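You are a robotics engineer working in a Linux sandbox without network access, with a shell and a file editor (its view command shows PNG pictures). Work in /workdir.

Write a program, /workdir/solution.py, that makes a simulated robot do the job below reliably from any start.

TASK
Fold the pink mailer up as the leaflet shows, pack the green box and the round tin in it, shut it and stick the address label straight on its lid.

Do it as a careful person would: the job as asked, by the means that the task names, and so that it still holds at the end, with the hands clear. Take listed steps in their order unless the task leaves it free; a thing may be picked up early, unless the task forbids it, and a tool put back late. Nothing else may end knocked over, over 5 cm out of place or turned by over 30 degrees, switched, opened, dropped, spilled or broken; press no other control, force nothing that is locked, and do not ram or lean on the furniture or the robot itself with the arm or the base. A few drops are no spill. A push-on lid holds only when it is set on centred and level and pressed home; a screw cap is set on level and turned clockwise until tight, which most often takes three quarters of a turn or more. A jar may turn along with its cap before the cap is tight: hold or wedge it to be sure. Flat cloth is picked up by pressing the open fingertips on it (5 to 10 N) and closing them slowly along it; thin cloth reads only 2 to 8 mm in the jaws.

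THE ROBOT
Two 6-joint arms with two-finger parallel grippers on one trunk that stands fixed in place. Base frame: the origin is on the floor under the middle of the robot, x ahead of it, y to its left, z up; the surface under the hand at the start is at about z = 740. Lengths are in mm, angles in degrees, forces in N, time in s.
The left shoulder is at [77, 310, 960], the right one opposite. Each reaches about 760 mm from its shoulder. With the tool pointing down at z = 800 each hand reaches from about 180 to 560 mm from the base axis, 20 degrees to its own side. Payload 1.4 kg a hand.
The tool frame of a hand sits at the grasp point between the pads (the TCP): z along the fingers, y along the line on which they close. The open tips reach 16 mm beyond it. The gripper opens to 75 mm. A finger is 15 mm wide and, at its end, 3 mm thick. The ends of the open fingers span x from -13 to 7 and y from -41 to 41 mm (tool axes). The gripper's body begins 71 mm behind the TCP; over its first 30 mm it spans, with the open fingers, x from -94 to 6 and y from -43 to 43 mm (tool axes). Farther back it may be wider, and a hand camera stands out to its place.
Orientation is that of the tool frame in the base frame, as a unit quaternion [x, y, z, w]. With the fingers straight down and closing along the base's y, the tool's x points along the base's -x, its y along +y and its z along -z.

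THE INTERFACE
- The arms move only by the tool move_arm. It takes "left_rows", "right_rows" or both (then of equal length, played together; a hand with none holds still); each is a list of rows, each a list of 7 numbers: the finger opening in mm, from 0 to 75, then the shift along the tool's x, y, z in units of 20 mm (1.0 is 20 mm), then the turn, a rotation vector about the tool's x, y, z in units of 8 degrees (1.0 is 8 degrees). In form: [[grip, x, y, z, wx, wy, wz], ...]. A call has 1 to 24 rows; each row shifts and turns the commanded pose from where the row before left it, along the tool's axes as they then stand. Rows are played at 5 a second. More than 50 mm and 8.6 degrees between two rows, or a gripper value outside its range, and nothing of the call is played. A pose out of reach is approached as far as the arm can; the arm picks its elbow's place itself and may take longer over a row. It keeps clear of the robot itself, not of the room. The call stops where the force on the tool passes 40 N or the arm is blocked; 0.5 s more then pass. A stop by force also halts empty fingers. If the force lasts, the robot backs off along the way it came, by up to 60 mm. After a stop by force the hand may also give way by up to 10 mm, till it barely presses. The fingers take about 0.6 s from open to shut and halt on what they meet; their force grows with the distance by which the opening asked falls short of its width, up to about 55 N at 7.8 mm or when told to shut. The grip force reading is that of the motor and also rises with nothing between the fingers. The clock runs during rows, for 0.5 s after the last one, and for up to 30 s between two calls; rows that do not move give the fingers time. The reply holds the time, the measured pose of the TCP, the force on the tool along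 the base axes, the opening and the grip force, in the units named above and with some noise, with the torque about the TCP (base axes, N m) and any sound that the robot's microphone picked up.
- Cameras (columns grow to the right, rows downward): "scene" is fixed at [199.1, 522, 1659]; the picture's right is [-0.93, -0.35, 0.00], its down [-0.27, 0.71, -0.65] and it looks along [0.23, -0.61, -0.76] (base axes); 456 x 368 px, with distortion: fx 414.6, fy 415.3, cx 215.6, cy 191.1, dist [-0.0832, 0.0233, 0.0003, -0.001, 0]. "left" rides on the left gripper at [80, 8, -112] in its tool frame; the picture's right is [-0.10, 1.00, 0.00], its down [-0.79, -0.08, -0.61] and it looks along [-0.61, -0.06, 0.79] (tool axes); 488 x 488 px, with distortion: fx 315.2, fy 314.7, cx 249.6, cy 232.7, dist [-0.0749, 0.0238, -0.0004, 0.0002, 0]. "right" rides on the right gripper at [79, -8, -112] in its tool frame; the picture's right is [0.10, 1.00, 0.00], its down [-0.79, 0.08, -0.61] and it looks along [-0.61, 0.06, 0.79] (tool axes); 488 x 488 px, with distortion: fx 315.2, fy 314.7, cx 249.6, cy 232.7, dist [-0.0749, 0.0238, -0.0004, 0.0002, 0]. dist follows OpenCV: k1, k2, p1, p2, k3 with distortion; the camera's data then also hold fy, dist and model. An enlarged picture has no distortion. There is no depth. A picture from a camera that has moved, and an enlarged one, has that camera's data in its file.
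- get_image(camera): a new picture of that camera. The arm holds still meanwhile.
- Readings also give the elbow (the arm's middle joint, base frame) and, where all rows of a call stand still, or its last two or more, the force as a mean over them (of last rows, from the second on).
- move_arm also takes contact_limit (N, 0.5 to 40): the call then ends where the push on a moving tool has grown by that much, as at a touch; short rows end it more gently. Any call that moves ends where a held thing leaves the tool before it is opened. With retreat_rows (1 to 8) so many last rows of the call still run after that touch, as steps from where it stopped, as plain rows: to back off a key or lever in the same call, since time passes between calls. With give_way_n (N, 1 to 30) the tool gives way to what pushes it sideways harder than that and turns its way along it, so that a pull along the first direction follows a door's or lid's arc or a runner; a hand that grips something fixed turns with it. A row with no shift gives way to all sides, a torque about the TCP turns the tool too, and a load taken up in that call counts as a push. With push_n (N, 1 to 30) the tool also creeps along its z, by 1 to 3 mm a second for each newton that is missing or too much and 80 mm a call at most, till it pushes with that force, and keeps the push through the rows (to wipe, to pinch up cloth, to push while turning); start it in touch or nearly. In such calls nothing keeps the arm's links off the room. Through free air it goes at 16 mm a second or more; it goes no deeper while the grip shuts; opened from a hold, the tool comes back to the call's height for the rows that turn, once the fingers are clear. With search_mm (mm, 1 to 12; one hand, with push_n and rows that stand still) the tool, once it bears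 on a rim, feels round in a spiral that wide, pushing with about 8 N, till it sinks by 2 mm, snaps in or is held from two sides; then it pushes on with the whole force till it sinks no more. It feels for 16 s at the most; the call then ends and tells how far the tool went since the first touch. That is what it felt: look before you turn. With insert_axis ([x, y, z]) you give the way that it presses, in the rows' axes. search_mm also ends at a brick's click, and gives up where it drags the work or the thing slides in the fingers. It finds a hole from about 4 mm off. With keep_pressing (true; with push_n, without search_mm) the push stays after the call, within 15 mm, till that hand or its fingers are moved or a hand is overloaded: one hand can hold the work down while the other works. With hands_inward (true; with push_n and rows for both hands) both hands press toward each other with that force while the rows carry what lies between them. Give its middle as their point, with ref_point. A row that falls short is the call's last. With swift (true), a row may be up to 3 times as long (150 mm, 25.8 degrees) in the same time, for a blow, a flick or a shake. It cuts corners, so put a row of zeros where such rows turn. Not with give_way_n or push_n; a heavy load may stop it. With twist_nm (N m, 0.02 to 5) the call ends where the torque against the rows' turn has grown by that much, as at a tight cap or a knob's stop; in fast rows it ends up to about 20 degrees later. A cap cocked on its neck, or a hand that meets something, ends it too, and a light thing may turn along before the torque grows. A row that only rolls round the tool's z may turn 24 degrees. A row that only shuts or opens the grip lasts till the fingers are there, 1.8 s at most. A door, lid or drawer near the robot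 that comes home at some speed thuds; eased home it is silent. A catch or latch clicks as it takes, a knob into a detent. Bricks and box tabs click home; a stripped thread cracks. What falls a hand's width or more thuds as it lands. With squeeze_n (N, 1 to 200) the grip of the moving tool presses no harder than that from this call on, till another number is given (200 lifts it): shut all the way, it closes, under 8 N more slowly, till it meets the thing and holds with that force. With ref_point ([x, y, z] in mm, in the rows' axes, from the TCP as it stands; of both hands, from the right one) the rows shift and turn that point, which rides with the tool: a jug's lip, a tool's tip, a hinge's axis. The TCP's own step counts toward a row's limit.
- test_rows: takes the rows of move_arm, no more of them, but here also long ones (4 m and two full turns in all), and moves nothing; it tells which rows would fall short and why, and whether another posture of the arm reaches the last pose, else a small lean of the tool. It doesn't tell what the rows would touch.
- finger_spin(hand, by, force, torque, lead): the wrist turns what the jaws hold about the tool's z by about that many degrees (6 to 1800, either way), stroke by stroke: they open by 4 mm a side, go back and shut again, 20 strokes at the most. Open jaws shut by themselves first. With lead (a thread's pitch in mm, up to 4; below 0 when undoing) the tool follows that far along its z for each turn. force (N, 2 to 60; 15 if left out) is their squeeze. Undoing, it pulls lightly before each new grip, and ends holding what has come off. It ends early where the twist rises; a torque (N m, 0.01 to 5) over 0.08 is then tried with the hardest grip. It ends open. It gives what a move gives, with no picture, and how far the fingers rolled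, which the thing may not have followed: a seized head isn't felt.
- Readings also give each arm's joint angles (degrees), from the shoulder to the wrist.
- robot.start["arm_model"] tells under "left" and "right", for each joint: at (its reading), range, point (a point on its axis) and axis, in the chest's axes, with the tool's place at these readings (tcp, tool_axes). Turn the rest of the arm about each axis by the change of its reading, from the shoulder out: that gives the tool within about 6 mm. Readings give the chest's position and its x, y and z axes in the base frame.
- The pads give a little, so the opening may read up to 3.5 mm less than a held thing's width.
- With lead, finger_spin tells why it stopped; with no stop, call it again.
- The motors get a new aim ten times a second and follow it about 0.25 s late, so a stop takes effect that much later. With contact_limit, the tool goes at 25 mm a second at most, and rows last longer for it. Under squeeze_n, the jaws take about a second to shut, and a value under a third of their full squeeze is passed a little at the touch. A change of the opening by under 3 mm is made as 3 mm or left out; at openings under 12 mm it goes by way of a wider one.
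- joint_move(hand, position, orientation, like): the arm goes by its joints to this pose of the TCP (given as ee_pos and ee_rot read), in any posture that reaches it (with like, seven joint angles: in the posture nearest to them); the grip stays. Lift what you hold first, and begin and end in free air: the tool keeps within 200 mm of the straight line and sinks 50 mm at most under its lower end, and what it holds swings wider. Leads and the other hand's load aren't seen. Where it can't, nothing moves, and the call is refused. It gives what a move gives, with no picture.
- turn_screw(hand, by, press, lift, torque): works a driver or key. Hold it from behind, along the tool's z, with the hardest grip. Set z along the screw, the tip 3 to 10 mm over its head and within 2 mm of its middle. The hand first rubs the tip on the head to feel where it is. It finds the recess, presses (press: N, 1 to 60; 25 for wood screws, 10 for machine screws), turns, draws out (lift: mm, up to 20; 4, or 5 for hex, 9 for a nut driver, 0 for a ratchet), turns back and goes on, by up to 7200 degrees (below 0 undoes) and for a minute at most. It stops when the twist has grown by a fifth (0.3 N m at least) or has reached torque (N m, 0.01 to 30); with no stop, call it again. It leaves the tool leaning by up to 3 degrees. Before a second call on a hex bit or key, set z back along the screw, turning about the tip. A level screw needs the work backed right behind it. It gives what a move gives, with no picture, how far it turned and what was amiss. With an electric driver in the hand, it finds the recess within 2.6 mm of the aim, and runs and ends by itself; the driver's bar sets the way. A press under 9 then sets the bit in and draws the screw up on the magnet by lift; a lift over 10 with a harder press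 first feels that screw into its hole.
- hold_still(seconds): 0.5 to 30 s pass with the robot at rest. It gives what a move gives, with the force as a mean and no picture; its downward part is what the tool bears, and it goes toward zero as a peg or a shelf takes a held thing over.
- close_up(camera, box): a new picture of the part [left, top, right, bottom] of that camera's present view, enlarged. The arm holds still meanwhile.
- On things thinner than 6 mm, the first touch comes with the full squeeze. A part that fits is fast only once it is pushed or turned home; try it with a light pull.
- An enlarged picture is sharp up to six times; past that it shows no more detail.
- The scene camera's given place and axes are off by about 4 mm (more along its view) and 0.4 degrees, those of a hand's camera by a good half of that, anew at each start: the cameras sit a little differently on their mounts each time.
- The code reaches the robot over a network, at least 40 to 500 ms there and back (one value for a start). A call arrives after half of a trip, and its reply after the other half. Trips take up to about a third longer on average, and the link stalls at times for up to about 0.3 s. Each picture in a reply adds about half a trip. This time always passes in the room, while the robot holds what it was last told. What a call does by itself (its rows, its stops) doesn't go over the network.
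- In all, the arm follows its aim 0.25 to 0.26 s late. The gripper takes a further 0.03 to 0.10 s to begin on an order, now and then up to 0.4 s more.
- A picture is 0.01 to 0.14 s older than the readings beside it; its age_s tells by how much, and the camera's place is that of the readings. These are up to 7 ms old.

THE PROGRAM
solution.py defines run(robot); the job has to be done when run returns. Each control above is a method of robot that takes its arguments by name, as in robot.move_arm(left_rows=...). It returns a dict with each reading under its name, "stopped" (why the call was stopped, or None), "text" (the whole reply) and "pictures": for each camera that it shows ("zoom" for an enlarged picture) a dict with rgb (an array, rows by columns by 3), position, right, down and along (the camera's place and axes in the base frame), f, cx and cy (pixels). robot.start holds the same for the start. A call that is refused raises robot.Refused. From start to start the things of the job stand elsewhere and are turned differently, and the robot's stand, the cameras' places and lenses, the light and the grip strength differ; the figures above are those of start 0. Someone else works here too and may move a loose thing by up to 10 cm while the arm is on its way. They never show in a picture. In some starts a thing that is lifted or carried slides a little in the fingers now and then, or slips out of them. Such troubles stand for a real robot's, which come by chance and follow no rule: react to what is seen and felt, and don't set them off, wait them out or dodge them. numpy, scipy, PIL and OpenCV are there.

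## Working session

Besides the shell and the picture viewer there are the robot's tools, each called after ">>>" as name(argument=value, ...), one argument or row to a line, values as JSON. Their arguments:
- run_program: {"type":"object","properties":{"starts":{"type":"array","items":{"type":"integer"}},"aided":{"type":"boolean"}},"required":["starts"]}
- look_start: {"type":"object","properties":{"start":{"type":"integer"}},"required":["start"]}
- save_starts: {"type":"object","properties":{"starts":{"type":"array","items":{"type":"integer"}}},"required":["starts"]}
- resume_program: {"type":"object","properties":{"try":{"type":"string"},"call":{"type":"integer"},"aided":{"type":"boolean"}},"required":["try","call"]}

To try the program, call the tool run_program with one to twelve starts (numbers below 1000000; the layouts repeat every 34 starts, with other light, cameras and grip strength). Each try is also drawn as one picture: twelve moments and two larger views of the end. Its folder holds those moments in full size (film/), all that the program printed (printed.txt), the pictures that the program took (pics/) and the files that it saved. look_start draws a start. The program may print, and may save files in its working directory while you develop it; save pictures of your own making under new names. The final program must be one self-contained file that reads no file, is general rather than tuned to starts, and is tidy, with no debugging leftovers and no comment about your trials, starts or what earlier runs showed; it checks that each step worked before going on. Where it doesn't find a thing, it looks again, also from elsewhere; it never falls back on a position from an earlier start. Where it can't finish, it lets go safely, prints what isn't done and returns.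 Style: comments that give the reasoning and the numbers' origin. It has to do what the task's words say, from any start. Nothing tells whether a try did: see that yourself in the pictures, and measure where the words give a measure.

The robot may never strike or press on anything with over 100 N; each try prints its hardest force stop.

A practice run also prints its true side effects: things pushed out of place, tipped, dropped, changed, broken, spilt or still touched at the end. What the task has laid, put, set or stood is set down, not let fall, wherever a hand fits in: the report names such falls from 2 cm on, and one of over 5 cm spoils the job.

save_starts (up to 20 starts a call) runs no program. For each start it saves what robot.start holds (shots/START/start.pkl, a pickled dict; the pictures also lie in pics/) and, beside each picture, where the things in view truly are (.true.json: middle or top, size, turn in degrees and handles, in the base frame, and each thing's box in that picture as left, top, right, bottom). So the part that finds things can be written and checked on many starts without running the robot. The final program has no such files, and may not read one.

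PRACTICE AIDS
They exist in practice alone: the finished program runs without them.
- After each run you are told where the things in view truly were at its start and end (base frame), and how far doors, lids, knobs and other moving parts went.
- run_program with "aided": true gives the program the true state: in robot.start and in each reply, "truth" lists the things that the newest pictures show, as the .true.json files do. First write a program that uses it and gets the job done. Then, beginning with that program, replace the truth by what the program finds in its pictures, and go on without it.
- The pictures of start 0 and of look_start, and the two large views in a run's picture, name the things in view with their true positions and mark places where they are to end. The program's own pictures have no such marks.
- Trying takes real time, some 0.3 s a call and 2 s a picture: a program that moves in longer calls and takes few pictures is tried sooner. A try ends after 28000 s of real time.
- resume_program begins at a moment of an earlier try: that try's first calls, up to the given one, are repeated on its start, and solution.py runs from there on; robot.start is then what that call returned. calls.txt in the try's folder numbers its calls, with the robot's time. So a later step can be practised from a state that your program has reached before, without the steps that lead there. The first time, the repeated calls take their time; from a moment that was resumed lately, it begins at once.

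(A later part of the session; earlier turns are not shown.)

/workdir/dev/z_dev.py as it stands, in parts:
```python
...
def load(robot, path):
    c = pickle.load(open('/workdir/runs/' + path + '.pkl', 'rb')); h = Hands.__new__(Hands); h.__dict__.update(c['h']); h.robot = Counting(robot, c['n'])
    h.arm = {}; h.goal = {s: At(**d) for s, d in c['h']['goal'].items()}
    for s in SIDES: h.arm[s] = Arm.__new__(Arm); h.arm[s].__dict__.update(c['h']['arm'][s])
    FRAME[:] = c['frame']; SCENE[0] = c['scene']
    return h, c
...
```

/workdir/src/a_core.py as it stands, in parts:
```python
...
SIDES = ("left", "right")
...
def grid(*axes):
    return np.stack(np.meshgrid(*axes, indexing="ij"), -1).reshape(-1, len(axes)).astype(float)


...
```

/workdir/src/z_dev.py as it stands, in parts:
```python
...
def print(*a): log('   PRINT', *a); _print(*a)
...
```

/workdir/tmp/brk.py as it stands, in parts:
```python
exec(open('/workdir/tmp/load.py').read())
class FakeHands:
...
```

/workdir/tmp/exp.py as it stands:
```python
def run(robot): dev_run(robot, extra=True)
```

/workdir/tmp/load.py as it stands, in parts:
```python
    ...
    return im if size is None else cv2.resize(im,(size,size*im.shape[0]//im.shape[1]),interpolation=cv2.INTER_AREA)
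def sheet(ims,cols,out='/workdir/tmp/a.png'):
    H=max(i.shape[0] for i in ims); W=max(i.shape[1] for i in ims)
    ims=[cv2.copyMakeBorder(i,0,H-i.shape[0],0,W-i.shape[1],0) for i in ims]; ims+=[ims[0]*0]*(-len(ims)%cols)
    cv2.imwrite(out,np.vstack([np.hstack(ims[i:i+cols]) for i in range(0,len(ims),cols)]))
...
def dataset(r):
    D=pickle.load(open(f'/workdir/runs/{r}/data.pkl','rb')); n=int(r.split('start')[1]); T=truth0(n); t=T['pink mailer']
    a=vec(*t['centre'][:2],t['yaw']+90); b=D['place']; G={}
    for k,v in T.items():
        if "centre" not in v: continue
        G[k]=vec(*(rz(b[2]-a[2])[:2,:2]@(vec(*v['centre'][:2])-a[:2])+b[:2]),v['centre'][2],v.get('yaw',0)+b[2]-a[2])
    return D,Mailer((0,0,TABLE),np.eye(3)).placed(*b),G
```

```bash
cd /workdir; head -22 runs/033_start5/log.txt | cut -c1-200; grep -a "LOOK\|PRINT\|!" runs/079_start48/log.txt | cut -c1-150 | head -20;  grep -a "LOOK\|PRINT\|!" runs/079_start62/log.txt | cut -c1-150 | head -20
```

```text
#3 5.3 R at [-18.6 -63.6  61.8] d [1.4 1.4 1.8] r [-0.  -0.6  0.2] F [-0.3  1.3  1.9] w 75.0 g 0.0 
#3 5.3 L at [ 71.  140.5 120.8] d [1.  0.5 0.8] r [-0.  -0.2  0.2] F [ 1.8 -0.8  0.4] w 75.0 g 0.1 
#4 6.3 R at [-16.9 -64.   14.2] d [3.1 1.  2.2] r [ 0.  -0.6  0.1] F [2.9 2.2 0.3] w 75.0 g 0.1 
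#5 9.2 R at [-24.2 -64.3   0.6] d [-4.2  0.7  2.6] r [-0.5  1.   0.1] F [ 0.4 -0.4 25. ] w 74.9 g 0.0 
#6 11.0 L at [79.6 88.4 14.9] d [ 2.3 -0.1  4.1] r [-0.4 -0.3 -0.2] F [-5.2  4.8  1.6] w 75.0 g 0.0 
#7 14.2 L at [77.  87.6 -3.3] d [-0.3 -0.9 -1.1] r [-0.1  0.2 -0.4] F [ 2.2 -1.4 24.3] w 75.0 g 0.0 
#8 20.4 L at [75.1 87.1 -3.3] d [-2.2 -1.4 -1.1] r [-0.3  0.6 -0.2] F [ 0.6  0.6 25.1] w 69.5 g 14.2 
#9 24.4 L at [61.1 86.6 15.4] d [-2.8 -0.7 -7.4] r [ 0.3  1.1 -1.2] F [ 4.2 -1.8 21. ] w 57.3 g 5.9 
#10   >> M[337.0, -79.0, 741.0] 2.0 tilt 0 Lbe=21 B=42
#11 29.6 L at [65.3 91.9 55.6] d [ 1.3  4.6 -4.4] r [ 0.8 -0.3 -0.1] F [-1.5  1.5 -2.1] w 74.8 g 0.0 
#12   >> M[337.0, -79.0, 741.0] 3.0 tilt 0 Lbe=9 Lw=-1 B=15
SAVED s0 call 12
#13 31.8 L at [160.6 122.2  17.9] d [-0.7  1.2  3.4] r [ 0.2 -0.4  0.2] F [ 2.2 -1.1  1.5] w 74.8 g 0.1 
#14 33.0 L at [161.3 122.    4.4] d [0.  1.  2.9] r [ 0.3 -0.3  0.3] F [-1.6  1.   1.6] w 74.8 g 0.1 
#15   >> M[337.0, -79.0, 741.0] 3.0 tilt 0 Lw=-1 Lbe=9 B=15 lid=-1
#16 34.0 L at [154.3 120.1   6. ] d [-0.1 -0.9  1.3] r [-0.1  0.2 -0.1] F [ 9.2 -2.3  0.6] w 74.9 g 0.7 
#17   >> M[337.0, -79.0, 741.0] 3.0 tilt 0 Lw=-1 Lbe=9 B=15 lid=-1
SAVED s1 call 17
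#18 35.5 L at [144.6 119.3  30.4] d [ 3.8  1.8 -0.7] r [ 0.5 -0.3  0.2] F [10.4 -2.4 -2.4] w 75.0 g 0.5 
#19   >> M[337.0, -79.0, 741.0] 3.0 tilt 0 Lw=2 Lbe=9 B=23 lid=2
#20 38.1 L at [108.3 113.5  79.9] d [ 8.2  9.3 -3.3] r [ 1.7 -0.5  1.7] F [-0.7  4.   0.4] w 66.6 g 1.7 
#21   >> M[337.0, -79.0, 741.0] 3.0 tilt 0 Lw=11 Lbe=9 B=42 lid=9
    ! stopped in row 5 (left hand): the force on the tool passed its limit at 40 N (the readings are from after the stop); the commanded pose is now t
   PRINT raising the back wall: stopped in row 5 (left hand): the force on the tool passed its limit at 40 N (the readings are from after the stop); t
#73 LOOK l true [321.9 -44.    4.1] tilt 0 Lo=1 | moved [ 1. -1.  0.] | err [-1.  1.  0.] {} 0.0s
#87 LOOK l true [323.9 -46.    4.1] tilt 0  | moved [-18.1   9.    4.1] | err [18.1 -9.  -4.1] {} 0.0s
#101 LOOK l true [326.9 -48.    5.1] tilt 0  | moved [-15.1   7.    5.1] | err [15.1 -7.  -5.1] {} 0.0s
#109 LOOK l true [326.9 -48.    5.1] tilt 0  | moved [ 0.  0. -0.] | err [0. 0. 0.] {} 0.0s
#120 LOOK l true [326.9 -48.    5.1] tilt 0  | moved [0. 0. 0.] | err [0. 0. 0.] {'B': 14} 0.0s
#131 LOOK l true [325.9 -48.    5.1] tilt 0 B=3 lid=-1 | moved [-1. -0.  0.] | err [1. 0. 0.] {'B': 11} 0.0s
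#142 LOOK l true [325.9 -48.    5.1] tilt 0 B=3 | moved [0. 0. 0.] | err [0. 0. 0.] {'B': 11} 0.0s
#153 LOOK l true [324.9 -48.    6.1] tilt 0 B=9 lid=-1 Lo=1 | moved [-1. -0.  1.] | err [ 1.  0. -1.] {'B': 5} 0.0s
   PRINT raising the back wall: the lid is not in the jaws
#166 LOOK l true [324.9 -48.    6.1] tilt 0 B=9 lid=-1 Lbe=13 | moved [0. 0. 0.] | err [0. 0. 0.] {'Lbe': -13} 0.0s
#180 LOOK l true [327.9 -50.    6.1] tilt 0 B=9 lid=-1 Lbe=13 | moved [-14.1   5.    6.1] | err [14.1 -5.  -6.1] {} 0.0s
#194 LOOK l true [329.9 -53.    6.1] tilt 0 B=9 lid=-1 Lbe=13 | moved [-12.1   2.    6.1] | err [12.1 -2.  -6.1] {} 0.0s
#202 LOOK l true [329.9 -53.    6.1] tilt 0 B=11 lid=-2 Lbe=13 | moved [ 0.  0. -0.] | err [0. 0. 0.] {} 0.0s
   PRINT raising the back wall: the lid is not in the jaws
#215 LOOK l true [329.9 -53.    6.1] tilt 0 B=11 lid=-2 Lbe=13 | moved [0. 0. 0.] | err [0. 0. 0.] {} 0.0s
#229 LOOK l true [331.9 -54.    6.1] tilt 0 B=11 lid=-2 Lbe=13 | moved [-10.1   1.    6.1] | err [10.1 -1.  -6.1] {} 0.0s
#243 LOOK l true [333.9 -56.    6.1] tilt 0 B=11 lid=-2 Lbe=13 | moved [-8.1 -1.   6.1] | err [ 8.1  1.  -6.1] {} 0.0s
#251 LOOK l true [333.9 -56.    6.1] tilt 0 B=10 lid=-1 Lbe=13 | moved [ 0.  0. -0.] | err [0. 0. 0.] {} 0.0s
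#64 LOOK l true [344.2 -15.7  31.9] tilt 0  | moved [0. 0. 0.] | err [0. 0. 0.] {} 0.0s
#75 LOOK l true [344.2 -15.7  31.9] tilt 0  | moved [0. 0. 0.] | err [0. 0. 0.] {'B': 14} 0.0s
#86 LOOK l true [344.2 -15.7  31.9] tilt 0  | moved [0. 0. 0.] | err [0. 0. 0.] {'B': 14} 0.0s
#97 LOOK l true [343.2 -15.7  32.9] tilt 0 Rw=1 | moved [-1. -0.  1.] | err [ 1.  0. -1.] {'B': 14} 0.0s
#108 LOOK l true [343.2 -15.7  32.9] tilt 0 Rw=1 | moved [0. 0. 0.] | err [0. 0. 0.] {'B': 14} 0.0s
   PRINT raising the back wall: the back crease will not start
#114 LOOK l true [344.2 -15.7  31.9] tilt 0 Lbe=4 Rw=1 | moved [ 1.  0. -1.] | err [-1. -0.  1.] {'Lbe': -4} 0.0s
#122 LOOK l true [344.2 -15.7  31.9] tilt 0 Lbe=4 Rw=1 | moved [0. 0. 0.] | err [0. 0. 0.] {} 0.0s
#133 LOOK l true [343.2 -15.7  32.9] tilt 0 Lbe=4 Rw=1 | moved [-1. -0.  1.] | err [ 1.  0. -1.] {'B': 14} 0.0s
#144 LOOK l true [343.2 -15.7  32.9] tilt 0 B=7 Lbe=4 Rw=1 | moved [0. 0. 0.] | err [0. 0. 0.] {'B': 7} 0.0s
#155 LOOK l true [342.2 -15.7  32.9] tilt 0 B=9 lid=-1 Lbe=4 Rw=1 | moved [-1. -0.  0.] | err [1. 0. 0.] {'B': 5} 0.0s
   PRINT raising the back wall: the lid is not in the jaws
#168 LOOK l true [342.2 -15.7  32.9] tilt 0 B=9 lid=-1 Lbe=9 Lw=32 Rw=1 | moved [0. 0. 0.] | err [0. 0. 0.] {'Lbe': -4, 'Lw': -32} 0.0s
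#182 LOOK l true [346.3 -17.7  32.9] tilt 0 B=9 lid=-1 Lbe=9 Lw=32 Rw=1 | moved [ 4.3 -9.7 20.9] | err [ -4.3   9.7 -20.9] {} 0.0s
#190 LOOK l true [346.3 -17.7  32.9] tilt 0 B=13 Lbe=9 Lw=32 Rw=1 | moved [0. 0. 0.] | err [0. 0. 0.] {} 0.0s
   PRINT raising the back wall: the lid is not in the jaws
#203 LOOK l true [346.3 -17.7  32.9] tilt 0 B=13 Lbe=9 Lw=33 Rw=1 | moved [0. 0. 0.] | err [0. 0. 0.] {} 0.0s
#211 LOOK l true [346.3 -17.7  32.9] tilt 0 B=15 lid=2 Lbe=9 Lw=33 Rw=1 | moved [0. 0. 0.] | err [0. 0. 0.] {} 0.0s
   PRINT raising the back wall: the lid is not in the jaws
#224 LOOK l true [346.3 -17.7  32.9] tilt 0 B=15 lid=2 Lbe=11 Lw=33 Rw=1 | moved [0. 0. 0.] | err [0. 0. 0.] {} 0.0s
```

```bash
cd /workdir; python3 - <<'E'
exec(open('tmp/load.py').read())
import matplotlib; matplotlib.use('Agg'); import matplotlib.pyplot as plt
fig,ax=plt.subplots(3,6,figsize=(18,8))
for r,row in zip(('078_start75','078_start83','078_start94'),ax):
    D=pickle.load(open(f'runs/{r}/data.pkl','rb'))
    for s,c in zip(SIDES,'br'):
        L=[l for l in D['lags'] if l[0]==s]
        lag=np.array([l[1]-l[2] for l in L]); d=np.array([l[3] for l in L])
        for k in range(6): row[k].plot(d[:,k],lag[:,k],c+'.'); row[k].grid(True)
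plt.tight_layout(); plt.savefig('tmp/a.png',dpi=70)
E
```

```text
Traceback (most recent call last):
  File "<stdin>", line 2, in <module>
ModuleNotFoundError: No module named 'matplotlib'
```

View /workdir/tmp/a.png

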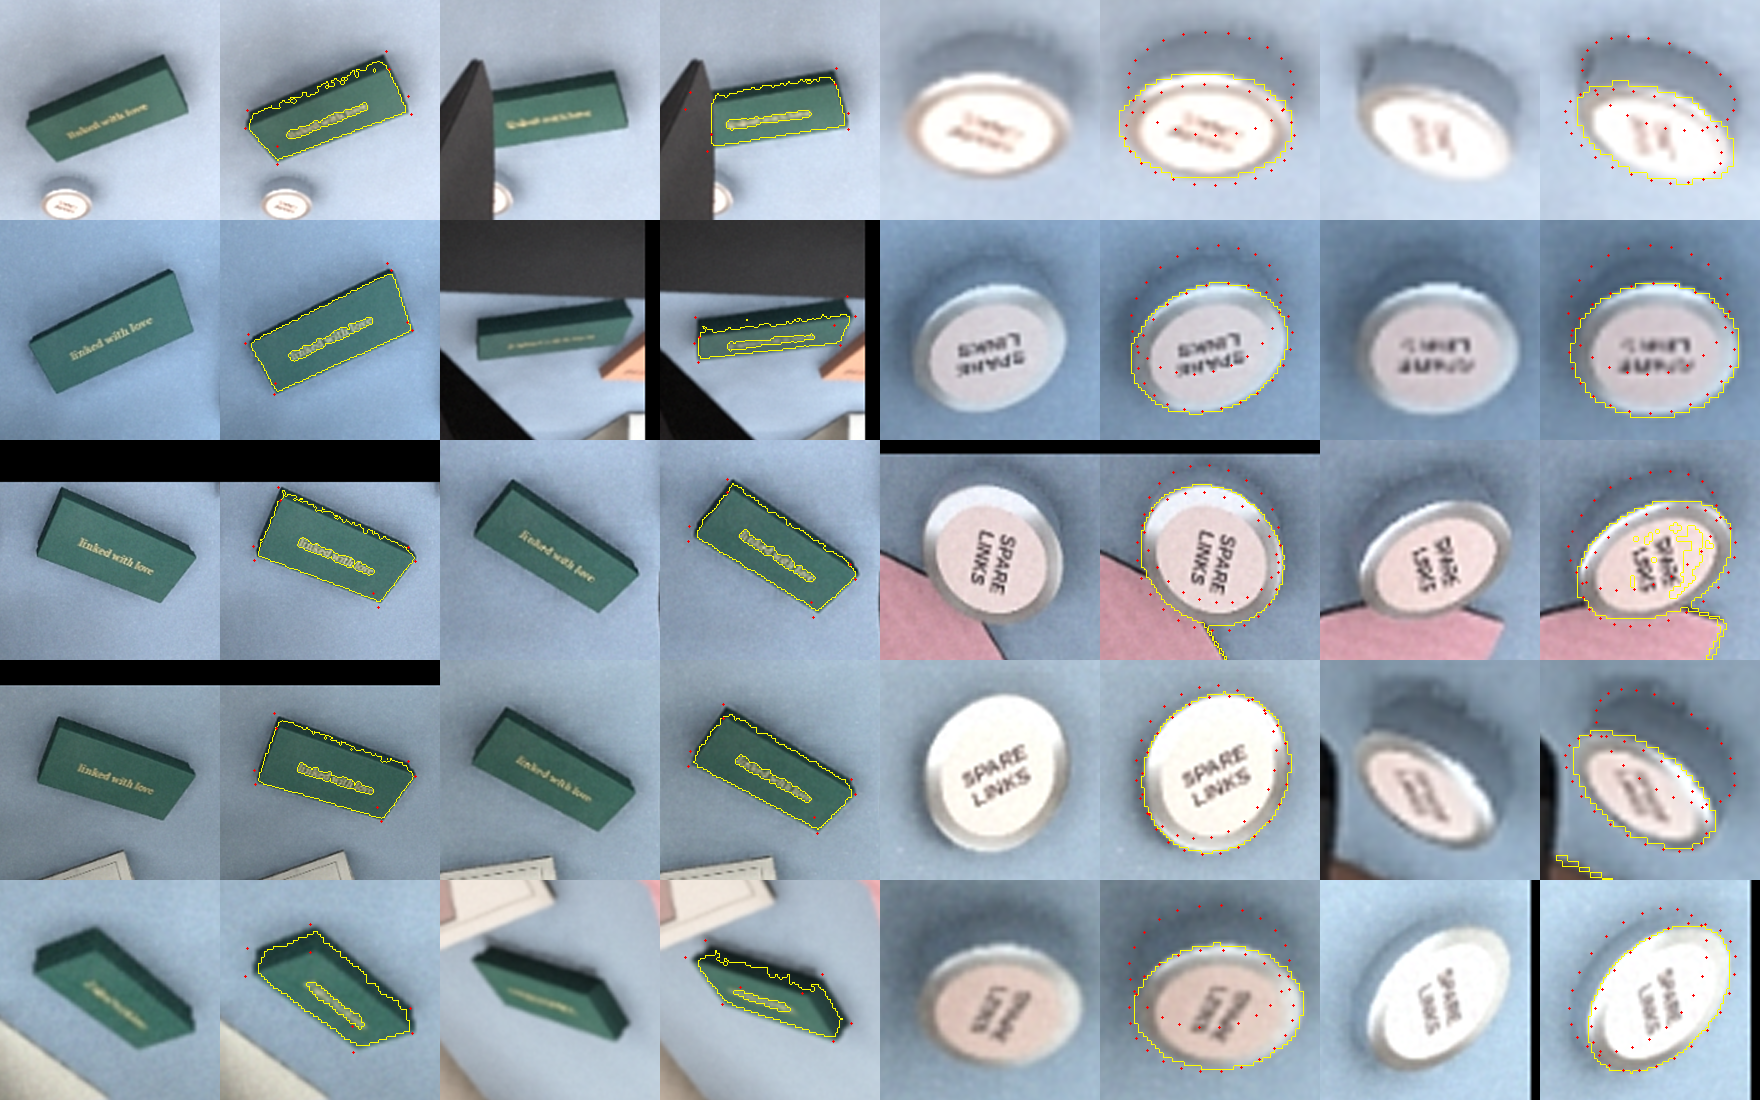

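```bash
cd /workdir; python3 - <<'E'
exec(open('tmp/load.py').read())
for r in ('078_start75','078_start83','078_start94','078_start81','078_start101'):
    D=pickle.load(open(f'runs/{r}/data.pkl','rb'))
    for s in SIDES:
        L=[l for l in D['lags'] if l[0]==s]
        lag=np.array([l[1]-l[2] for l in L]); d=np.array([l[3] for l in L]); out=[]
        for k in range(6):
            m=np.abs(d[:,k])>0.7; A=np.c_[np.sign(d[m,k]),np.ones(m.sum())]; x=np.linalg.lstsq(A,lag[m,k],rcond=None)[0]
            out.append('%.2f%+.2f(%.2f)'%(*x,(A@x-lag[m,k]).std()))
        print(r[4:],s[0],len(L),*out)
E
grep -a "anchor\|joint_move" runs/079_start39/calls.txt | head; sed -n 80,84p runs/079_start39/calls.txt | cut -c1-400
```

```text
start75 l 15 0.09+0.01(0.18) 0.43+0.10(0.14) 0.41-0.14(0.22) 0.15+0.12(0.15) 0.21+0.04(0.14) 0.15+0.05(0.20)
start75 r 16 0.12-0.01(0.24) 0.26-0.02(0.27) 0.20-0.06(0.47) 0.28+0.01(0.41) 0.28-0.04(0.17) 0.13+0.04(0.21)
start83 l 15 0.23-0.09(0.29) 0.38-0.09(0.28) 0.35-0.06(0.29) 0.22+0.15(0.27) 0.22-0.03(0.18) 0.19-0.06(0.36)
start83 r 16 0.10+0.02(0.21) 0.37+0.33(0.27) 0.44-0.21(0.62) 0.34+0.03(0.35) 0.21-0.02(0.17) 0.22-0.00(0.22)
start94 l 11 0.12+0.05(0.18) 0.49+0.22(0.34) 0.36-0.59(0.63) 0.41+0.53(0.33) 0.14+0.02(0.10) 0.23-0.01(0.22)
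start94 r 3 0.03+0.05(0.04) 0.29-0.00(0.19) 0.19+0.21(0.11) 0.17-0.17(0.10) 0.20+0.15(0.03) 0.03+0.10(0.04)
start81 l 2 0.02+0.06(0.00) 0.21+0.07(0.00) 0.20-0.20(0.00) 0.09-0.09(0.00) 0.07-0.07(0.05) 0.35+0.28(0.00)
start81 r 2 0.12-0.12(0.00) 0.07-0.07(0.00) 0.07+0.07(0.12) 0.12-0.12(0.00) 0.07-0.01(0.00) 0.07-0.08(0.00)
start101 l 11 0.17+0.02(0.15) 0.31+0.00(0.16) 0.35+0.04(0.25) 0.24-0.07(0.12) 0.22+0.03(0.16) 0.12+0.06(0.19)
start101 r 8 0.13-0.07(0.18) 0.45+0.07(0.19) 0.37-0.18(0.43) 0.61+0.36(0.13) 0.20-0.07(0.07) 0.27-0.09(0.28)
1 0.8 s joint_move
2 1.8 s joint_move
80 111.7 s move_arm
81 114.3 s move_arm
82 120.2 s move_arm
83 121.1 s move_arm
84 125.4 s move_arm
```

```bash
cd /workdir; awk '/ck0/{f=1} f' runs/079_start48/log.txt | head -16 | cut -c1-170; echo; grep -a -A8 "^#211 LOOK" runs/079_start62/log.txt | cut -c1-170;  grep -a -A8 "^#153 LOOK" runs/079_start48/log.txt | cut -c1-170; sed -n 23,30p runs/033_start5/log.txt | cut -c1-150; head -8 runs/034_start5/log.txt | cut -c1-150
```

```text
#57 64.2 ===== ck0 raising the back wall
   PLAN [320.9 -43.    4.1] -> [342. -55.   0.] cost 1 () 0.4s
   PLAN [320.9 -43.    4.1] -> [ 372. -103.   12.] cost 123 () 0.4s
#58 68.1 travel/travel R6 at [ -2.9 -91.8  64.7] d [ 2.1 -1.1  0.8] r [-0.2 -0.4 -0.6] F [3.1 1.2 1.8] w 49.8 
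#59 69.4 drag/hold_base R3 at [ -3.  -61.4  13.6] d [2.  0.6 1.6] r [ 0.1 -0.6 -0.1] F [ 0.4 -0.3  2.1] w 49.8 
#60 71.3 drag/hold_base R6 at [ -3.7 -63.9   3.5] d [ 1.3 -1.9  5.5] r [-0.2 -0.  -0.6] F [ 0.7 -1.5 13.1] w 49.8 
#61 73.6 travel/travel L8 at [-2.1 90.3 66.3] d [ 2.9 -0.3  2.4] r [ 0.1 -0.3  0.2] F [0.2 0.7 2.2] w 50.2 
#62 74.9 drag/hold_base L3 at [-8.2 65.2 13.2] d [-3.2  3.2  1.2] r [ 0.3  0.3 -0.2] F [-2.   1.2  0.9] w 50.2 
#63 76.8 drag/hold_base L6 at [-7.8 65.4  6. ] d [-2.8  3.4  8. ] r [0.5 0.7 0.3] F [-3.7  4.8 18.5] w 50.2 
    ! stopped in row 5 (left hand): the force on the tool passed its limit at 40 N (the readings are from after the stop); the commanded pose is now the measured one
#66 80.5 raise_back/drag L5 at [-7.5 65.5 11.3] d [-32.1  20.1  13.3] r [3.4 7.2 2. ] F [-0.3 -0.4  0.5] w 50.2 stopped in row 5 (left hand): the force on the tool passed
#66 80.5 raise_back/drag R5 at [ -0.1 -62.2   8.3] d [-15.9  16.1  10.3] r [3.9 2.2 2.5] F [-0.3  0.5 -0.7] w 49.8 stopped in row 5 (left hand): the force on the tool pas
   PRINT raising the back wall: stopped in row 5 (left hand): the force on the tool passed its limit at 40 N (the readings are from after the stop); the commanded pose is
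#67 82.6 recover/let_go L7 at [  3.  109.3  89.1] d [ 0.2  1.7 -4.5] r [ 0.3 -0.1  0.3] F [-0.4 -0.6 -1.9] w 50.2 
#68 84.7 recover/let_go R7 at [  -1.8 -112.4   82.8] d [-2.7  0.2 -2.2] r [-0.3  0.5  0.1] F [ 0.8  0.3 -0.9] w 49.8 
#69 86.2 travel/travel R4 at [ -57.1 -244.7  161. ] d [1.3 1.7 1.2] r [ 0.2 -0.3  0.6] F [ 3.9 -0.2  2.8] 

#211 LOOK l true [346.3 -17.7  32.9] tilt 0 B=15 lid=2 Lbe=9 Lw=33 Rw=1 | moved [0. 0. 0.] | err [0. 0. 0.] {} 0.0s
#212 408.9 travel/travel L5 at [162.2 119.2  68.4] d [ 1.1 -1.8  3.7] r [-0.4 -0.4 -0.4] F [-1.4  0.3  3.5] 
#213 410.2 _run_code/raise_back L2 at [160.4 119.   19.6] d [-0.8 -2.   2.9] r [-0.4 -0.5 -0.6] F [-0.9  1.6  2.9] 
#214 412.1 _run_code/raise_back L5 at [155.4 119.1   5.8] d [ 1.3 -1.9  1. ] r [-0.6 -0.1 -0.4] F [ 3.1 -1.1  0.6] 
#215 417.2 _run_code/raise_back L21 at [ 35.1 102.8 106. ] d [-8.7  2.8 -4.2] r [ 0.8  1.8 -1.1] F [-0.6  0.7 -2.9] w 44.8 
#216 419.3 _run_code/raise_back L6 at [ 19.3  64.7 116.9] d [-8.1  2.7 -2. ] r [ 0.1  1.2 -1. ] F [-1.8  5.5 -0.3] w 44.8 
#217 421.4 _run_code/raise_back L6 at [ 50.4  62.5 121.1] d [-1.5  0.5 -0.3] r [-0.4  0.  -0.1] F [-0.9  1.9  0.1] w 0.0 
   PRINT raising the back wall: the lid is not in the jaws
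#218 423.8 recover/let_go L7 at [ 47.6 118.9 190.8] d [-2.2  0.4 -2.1] r [0.2 0.3 0. ] F [ 0.4 -2.1 -0.8] w 36.0 
#153 LOOK l true [324.9 -48.    6.1] tilt 0 B=9 lid=-1 Lo=1 | moved [-1. -0.  1.] | err [ 1.  0. -1.] {'B': 5} 0.0s
#154 242.3 travel/travel L6 at [163.8 121.   66.7] d [-1.4 -0.   2. ] r [0.2 0.1 0.1] F [ 5.5 -1.5 -0.7] 
#155 243.5 _run_code/raise_back L2 at [166.2 121.2  20.4] d [1.  0.2 3.6] r [ 0.1 -0.2  0.2] F [-0.8  0.2  1.4] 
#156 245.2 _run_code/raise_back L5 at [159.8 119.4   5.6] d [ 1.6 -1.6  0.8] r [-0.4 -0.3 -0.2] F [ 2.1  0.8 -0.9] 
#157 250.3 _run_code/raise_back L22 at [ 31.6 103.4 105.1] d [-6.8  3.4 -5.1] r [ 1.3  1.7 -0.1] F [ 4.4 -1.2  0.2] w 44.5 
#158 252.2 _run_code/raise_back L6 at [ 19.2  63.8 117.6] d [-8.3  1.8 -1.3] r [ 0.3  2.1 -0.7] F [-2.1  1.3 -0.3] w 44.5 
#159 254.1 _run_code/raise_back L6 at [ 51.5  62.1 122. ] d [-0.3  0.1  0.6] r [-0.1 -0.   0.2] F [-1.3  0.7 -0.5] w 0.0 
   PRINT raising the back wall: the lid is not in the jaws
#160 256.4 recover/let_go L7 at [ 50.8 118.3 189.7] d [ 1.  -0.2 -3.2] r [0.2 0.1 0.1] F [ 0.4 -0.6 -0.9] w 36.1 
#22 40.3 L at [ 42.3 104.8 106. ] d [ 0.3  4.8 -4.4] r [1.4 0.4 0.8] F [4.8 1.3 0. ] w 45.2 g 0.6 
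#23   >> M[337.0, -79.0, 741.0] 3.0 tilt 0 Lw=9 Lbe=9 B=78 lid=8
SAVED s2 call 23
    ! the right forearm leant on something, up to 4 N
#24 42.4 L at [ 39.9  82.5 111.6] d [12.2 20.5 -6.7] r [ 3.7 -0.6  4.3] F [5.4 4.5 2.7] w 45.5 g 2.4 
#25   >> M[336.0, -79.0, 741.0] 3.0 tilt 0 Lw=10 Lbe=9 lid=6 B=82 tuck=-2
    ! the right forearm leant on something, up to 8 N
#26 44.4 L at [ 60.4  81.8 113.9] d [ 8.6 19.8 -7.4] r [ 3.3 -0.   4.2] F [1.  5.6 0. ] w 2.2 g 51.1 
#27   >> M[334.0, -78.0, 742.0] 4.0 tilt 0 Lw=3 lid=16 Lbe=9 B=76 tuck=-4
#28 45.9 L at [ 58.8  82.6 110.7] d [  4.8  20.6 -10.7] r [ 4.4 -0.3  2.8] F [-0.   3.9 12.5] w 2.1 g 51.2 
#29   >> M[334.0, -78.0, 741.0] 4.0 tilt 0 Lw=2 lid=15 Lbe=9 B=76 tuck=-1
```

```bash
cd /workdir; ls; wc -l src/*; cat mk.sh; ls runs | tail -8
```

```text
__pycache__
dev
dry.sh
last.sh
mk.sh
old
pics
runs
shots
solution.py
src
start0
tmp
   202 src/a_core.py
    70 src/b_shape.py
   140 src/c_model.py
   140 src/d_see.py
   129 src/e_hands.py
    27 src/f_calibrate.py
   117 src/g_bench.py
   181 src/h_ways.py
   154 src/i_worker.py
    99 src/j_planner.py
   571 src/k_job.py
   146 src/z_dev.py
  1976 total
#!/bin/bash
# usage: mk.sh < experiment   : solution.py = src + dev aids + experiment
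cd /workdir; cat > tmp/exp.py; cat src/[a-y]_*.py src/z_dev.py tmp/exp.py > solution.py; python3 -m py_compile solution.py
078_start83
078_start85
078_start87
078_start94
078_start98
079_start39
079_start48
079_start62
```

```bash
cd /workdir; cat src/a_core.py src/b_shape.py
```

```text
import re
from contextlib import suppress

import cv2
import numpy as np
from scipy.ndimage import distance_transform_edt, map_coordinates
from scipy.optimize import least_squares
from scipy.spatial import cKDTree
from scipy.spatial.transform import Rotation

SIDES = ("left", "right")
SIGN = {"left": 1, "right": -1}
OTHER = {"left": "right", "right": "left"}
UP = np.array([0.0, 0.0, 1.0])
TABLE = 740.0
TIP = 16.0  # the fingertips reach this far beyond the TCP


class Failed(Exception):
    """A step that cannot be finished; the text says why."""


# ---------------------------------------------------------------------------- geometry
# All of it works on single values and on stacks of them. Angles are in degrees.

def vec(*x):
    return np.array(x, float)


def norm(v):
    return np.linalg.norm(v, axis=-1)


def unit(v):
    return v / np.maximum(norm(v), 1e-9)[..., None]


def cross(a, b):
    a, b = np.asarray(a, float), np.asarray(b, float)
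    return a[..., [1, 2, 0]] * b[..., [2, 0, 1]] - a[..., [2, 0, 1]] * b[..., [1, 2, 0]]


def apply(R, v):
    return (R @ np.asarray(v, float)[..., None])[..., 0]


def inverse(R):
    return np.swapaxes(R, -1, -2)


def sind(a):
    return np.sin(np.radians(a))


def cosd(a):
    return np.cos(np.radians(a))


def atand(y, x):
    return np.degrees(np.arctan2(y, x))


def wrap(a, period=360):
    return (a + period / 2) % period - period / 2


def turn(rotvec):
    """Rotation matrix of a rotation vector."""
    w = np.radians(np.asarray(rotvec, float))
    a = norm(w)[..., None, None] / np.pi
    K = cross(np.eye(3), w[..., None, :])
    return np.eye(3) + np.sinc(a) * K + 0.5 * np.sinc(a / 2) ** 2 * (K @ K)


def turn_of(R):
    return Rotation.from_matrix(R).as_rotvec(degrees=True)


def rx(a):
    return turn(np.multiply.outer(a, [1, 0, 0]))


def ry(a):
    return turn(np.multiply.outer(a, [0, 1, 0]))


def rz(a):
    return turn(np.multiply.outer(a, UP))


def held(az, pitch=0.0, lean=0.0):
    """A hand's orientation: fingers down with the camera's side facing the bearing az, then its top
    tipped by pitch towards that side, and the whole leant by lean towards az + 90."""
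    return rz(az) @ rx(-lean) @ ry(pitch) @ np.diag([1.0, -1.0, -1.0])


def grid(*axes):
    return np.stack(np.meshgrid(*axes, indexing="ij"), -1).reshape(-1, len(axes)).astype(float)


# ---------------------------------------------------------------------------- the arms

class Arm:
    """One arm's kinematics: as the motors read it, and as it truly stands."""

    USED = [0, 1, 3, 4, 5, 6]  # the third of the seven listed joints does not move
    # The errors that calibration finds, with the spread expected of each: joint zeros (degrees),
    # sag (degrees per N m of gravity), play towards the side that gravity pulls to (degrees),
    # the mount's tilt and shift, and the camera's turn and shift on the gripper.
    SPREAD = np.r_[[1.5] * 3, [3.5] * 3, 0.01, 0.06, 0.1, 0.15, 0.15, 0.01, [0.03] * 3, [0.1] * 3,
                   0.4, 0.5, 0.1, [10.0] * 3, [0.25] * 3, [2.0] * 3]
    USUAL = np.r_[[0.0] * 6, 0.0, 0.03, 0.05, 0.25, 0.2, 0.0, [0.0] * 3, [0.1] * 3,
                  0.0, -0.7, 0.0, [0.0] * 9]
    STIFFNESS = vec(80, 80, 80, 10, 10, 10)  # N m per radian, from the joints' lag under a push

    def __init__(self, start, side):
        model, chest = start["arm_model"][side], np.array(start["chest position"], float)
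        self.at = np.array(model["at"])[self.USED]
        self.range = np.array(model["range"])[self.USED]
        self.points = np.array(model["point"])[self.USED] + chest
        self.axes = unit(np.array(model["axis"])[self.USED])
        self.tcp = np.array(model["tcp"]) + chest
        self.tool = Rotation.from_matrix(np.array(model["tool_axes"]).T).as_matrix()
        self.errors = self.USUAL.copy()
        # With the upper arm upright and the rest pointing ahead, the links' sizes can be read off.
        p, R, P, A = self.chain(vec(0, 0, 90, 0, 90, 0))
        wrist = vec(P[4, 0], P[4, 1], P[5, 2])
        self.wrist = R.T @ (wrist - p)
        self.shoulder = P[1, 0] - P[0, 0], P[1, 2]
        self.links = norm(P[2] - P[1]), norm(P[3] - P[2]), wrist[0] - P[3, 0]
        self.bend = atand(P[3, 2] - P[2, 2], P[3, 0] - P[2, 0])
        self.sense = np.sign([A[0, 2], A[4, 2], A[5, 0]])

    def chain(self, q):
        """TCP, tool axes, and each joint's point and axis at the joint readings q."""
        steps = turn(self.axes * (q - self.at)[..., None])
        R, t, points, axes = np.eye(3), np.zeros(q.shape[:-1] + (3,)), [], []
        for k, (point, axis) in enumerate(zip(self.points, self.axes)):
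            points.append(R @ point + t)
            R = R @ steps[..., k, :, :]
            axes.append(R @ axis)
            t = points[-1] - R @ point
        return R @ self.tcp + t, R @ self.tool, np.stack(points, -2), np.stack(axes, -2)

    def real(self, q, errors=None):
        """Like chain, with the calibrated errors. The links' masses are rough; calibration scales them."""
        e = self.errors if errors is None else errors
        p, R, P, A = self.chain(q)
        middles = np.concatenate([(P[..., :4, :] + P[..., 1:5, :]) / 2, P[..., 5:, :],
                                  (p + R @ vec(-38, 0, -100))[..., None, :]], -2)
        borne = np.triu(np.ones((6, 6))) * 9.81e-3 * vec(0, 1.3, 1.0, 0.45, 0.4, 0.7)
        load = (A * cross(borne @ middles - P * borne.sum(1)[:, None], -UP)).sum(-1)
        p, R, P, A = self.chain(q + e[:6] + e[6:12] * load + e[12:18] * np.tanh(load / 0.05))
        Q = turn(e[18:21])
        t = self.points[0] + e[21:24] - Q @ self.points[0]
        return p @ Q.T + t, Q @ R, P @ Q.T + t, A @ Q.T

    def camera(self, q, mount, errors=None):
        """The true place and axes of the hand's camera, from its given ones in the tool's axes."""
        e = self.errors if errors is None else errors
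        p, R = self.real(q, e)[:2]
        return p + apply(R, mount[0] + e[27:30]), R @ turn(e[24:27]) @ mount[1]

    def ideal(self, p, R):
        """Joint angles of the faultless arm, elbow up. A pose too far off gets an overstretched elbow."""
        upper, fore, hand = self.links
        wrist = p + R @ self.wrist - self.points[0] * [1, 1, 0]
        bearing = atand(wrist[..., 1], wrist[..., 0])
        L = rz(-bearing) @ R
        pitch, yaw = atand(L[..., 0, 2], L[..., 2, 2]) % 360, np.degrees(np.arcsin(L[..., 1, 2].clip(-1, 1)))
        x = apply(rz(-yaw) @ ry(90 - pitch), L[..., 0])
        out = norm(wrist[..., :2]) - hand * sind(pitch) - self.shoulder[0]
        up = wrist[..., 2] - hand * cosd(pitch) - self.shoulder[1]
        cosine = (out ** 2 + up ** 2 - upper ** 2 - fore ** 2) / (2 * upper * fore)
        elbow = np.degrees(np.arccos(cosine.clip(-1, 1)))
        lift = atand(out, up) - atand(fore * sind(elbow), upper + fore * cosd(elbow))
        elbow = elbow + self.bend
        return np.stack([self.sense[0] * bearing, lift, elbow - 100 * (cosine - 1).clip(0),
                         wrap(pitch - lift - elbow), 90 + self.sense[1] * yaw,
                         self.sense[2] * atand(x[..., 1], -x[..., 2])], -1)

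    def solve(self, tip, R, rounds=4):
        """Joint readings at which the fingertips truly have this pose."""
        q = wanted = self.ideal(tip - TIP * R[..., 2], R)
        for _ in range(rounds):
            q = q + wrap(wanted - self.ideal(*self.real(q)[:2])).clip(-12, 12)
        return np.where(wanted[..., 2:3] < self.bend + 8, wanted, q)

    def lead(self, q, push, twist=(0, 0, 0)):
        """The joints are springs: for a force at the fingertips the command must run ahead this far."""
        p, R, P, A = self.chain(q)
        torque = apply(cross(A, (p + TIP * R[..., 2])[..., None, :] - P), push) + apply(A, twist)
        return np.degrees(torque / 1000 / self.STIFFNESS)

    def allowed(self, q):
        """The nearest joint angles that the arm can take."""
        return q.clip(np.maximum(self.range[:, 0] + 0.5, [-360, -360, self.bend + 6, -360, -360, -360]), self.range[:, 1] - 0.5)

    def margin(self, q):
        """Degrees left to the nearest joint stop; a nearly straight elbow counts as one."""
        stops = np.minimum(q - self.range[:, 0], self.range[:, 1] - q).min(-1)
        return np.minimum(stops, (q[..., 2] - self.bend - 12) / 2)


def hand_spheres(opening):
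    """The gripper as spheres (x, y, z, radius) in tool axes, from its given size and its outline."""
    out = []
    for z, back, thick in ((12, -7, 3), (4, -14, 4), (-6, -23, 5.5), (-18, -33, 8), (-30, -44, 12),
                           (-43, -58, 17), (-57, -90, 23)):
        r = max(thick / 2, 2.5)
        for x in np.linspace(6 - r, back + r, int((6 - back) / max(1.6 * r, 9)) + 1):
            out += [(x, s * (opening + thick) / 2, z, r) for s in (-1, 1)]
    out += [(x, y, -77, 11) for x in np.linspace(-84, -4, 5) for y in np.linspace(-33, 33, 4)]
    out += [(-44, 0, z, 30) for z in (-105, -130, -155, -180)] + [(-84, 0, -97, 15)]
    out += [(x, 0, -122, 7) for x in (0, 15, 30, 45, 60)] + [(88, 0, -120, 17)]
    return np.array(out, float)


SHUT, SPREADING = hand_spheres(0), hand_spheres(1) - hand_spheres(0)


def hand_at(p, R, opening):
    spheres = SHUT + np.multiply.outer(opening, SPREADING)
    centres = spheres[..., :3] @ inverse(R) + p[..., None, :]
    return np.concatenate([centres, np.broadcast_to(SHUT[:, 3:], centres.shape[:-1] + (1,))], -1)


def links_at(p, R, P, A):
    """Spheres of the wrist's motors, the forearm, the elbow and the upper arm, from what Arm.chain gives."""
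    elbow, knuckle, axis = P[..., 2, :], P[..., 3, :], A[..., 3, :]
    wrist = p + R @ vec(-44, 0, -167)
    out, ridge = unit(P[..., 4, :] - wrist), unit(cross(knuckle - elbow, axis))
    spheres = [(wrist + out * d, 34) for d in (50, 68)] + [(knuckle + axis * d, 34) for d in (-12, 12)]
    spheres += [((wrist + out * 55) * (1 - f) + (knuckle + out * 25) * f, 26) for f in (0.5, 0.9)]
    spheres += [((elbow + ridge * 45) * (1 - f) + knuckle * f, 36) for f in np.linspace(0.1, 0.85, 6)]
    spheres += [(elbow * (1 - f) + P[..., 1, :] * f, 48) for f in np.linspace(-0.15, 1, 6)]
    return np.stack([np.concatenate([c, np.full(c.shape[:-1] + (1,), r)], -1) for c, r in spheres], -2)


def arm_at(chain, opening):
    return np.concatenate([hand_at(chain[0], chain[1], opening), links_at(*chain)], -2)


def sphere_gap(a, b):
    squares = (a[..., :3] ** 2).sum(-1)[..., None] + (b[..., :3] ** 2).sum(-1)[..., None, :] - 2 * a[..., :3] @ inverse(b[..., :3])
    return (np.sqrt(squares.clip(0)) - a[..., :, None, 3] - b[..., None, :, 3]).min((-1, -2))


def corner_gap(beyond, spheres):
    """Least gap of spheres whose middles lie so far beyond each face of a square-edged body."""
    return (norm(np.maximum(beyond, 0)) + np.minimum(beyond.max(-1), 0) - spheres[..., 3]).min(-1)


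def body_gap(spheres):
    """An arm's gap to where the robot refuses to go, as test_rows reports it: the stand (x < 155 and
    z < 852), the post on its axis, and 10 mm round the arm's own shoulder."""
    return np.min([corner_gap(spheres[..., :-2, [0, 2]] - [155, 852], spheres[..., :-2, :]),
                   (norm(spheres[..., :2]) - spheres[..., 3]).min(-1),
                   sphere_gap(spheres[..., :-14, :], spheres[..., -3:, :]) - 10], 0)


class Block:
    """A level box: its middle, the bearing of its first side, and its size."""

    def __init__(self, centre, yaw, size):
        self.centre, self.yaw, self.size = np.array(centre, float), yaw, np.array(size, float)

    def at(self, *offset):
        return self.centre + rz(self.yaw) @ offset

    def gap(self, spheres):
        return corner_gap(np.abs((spheres[..., :3] - self.centre) @ rz(self.yaw)) - self.size / 2, spheres)
```

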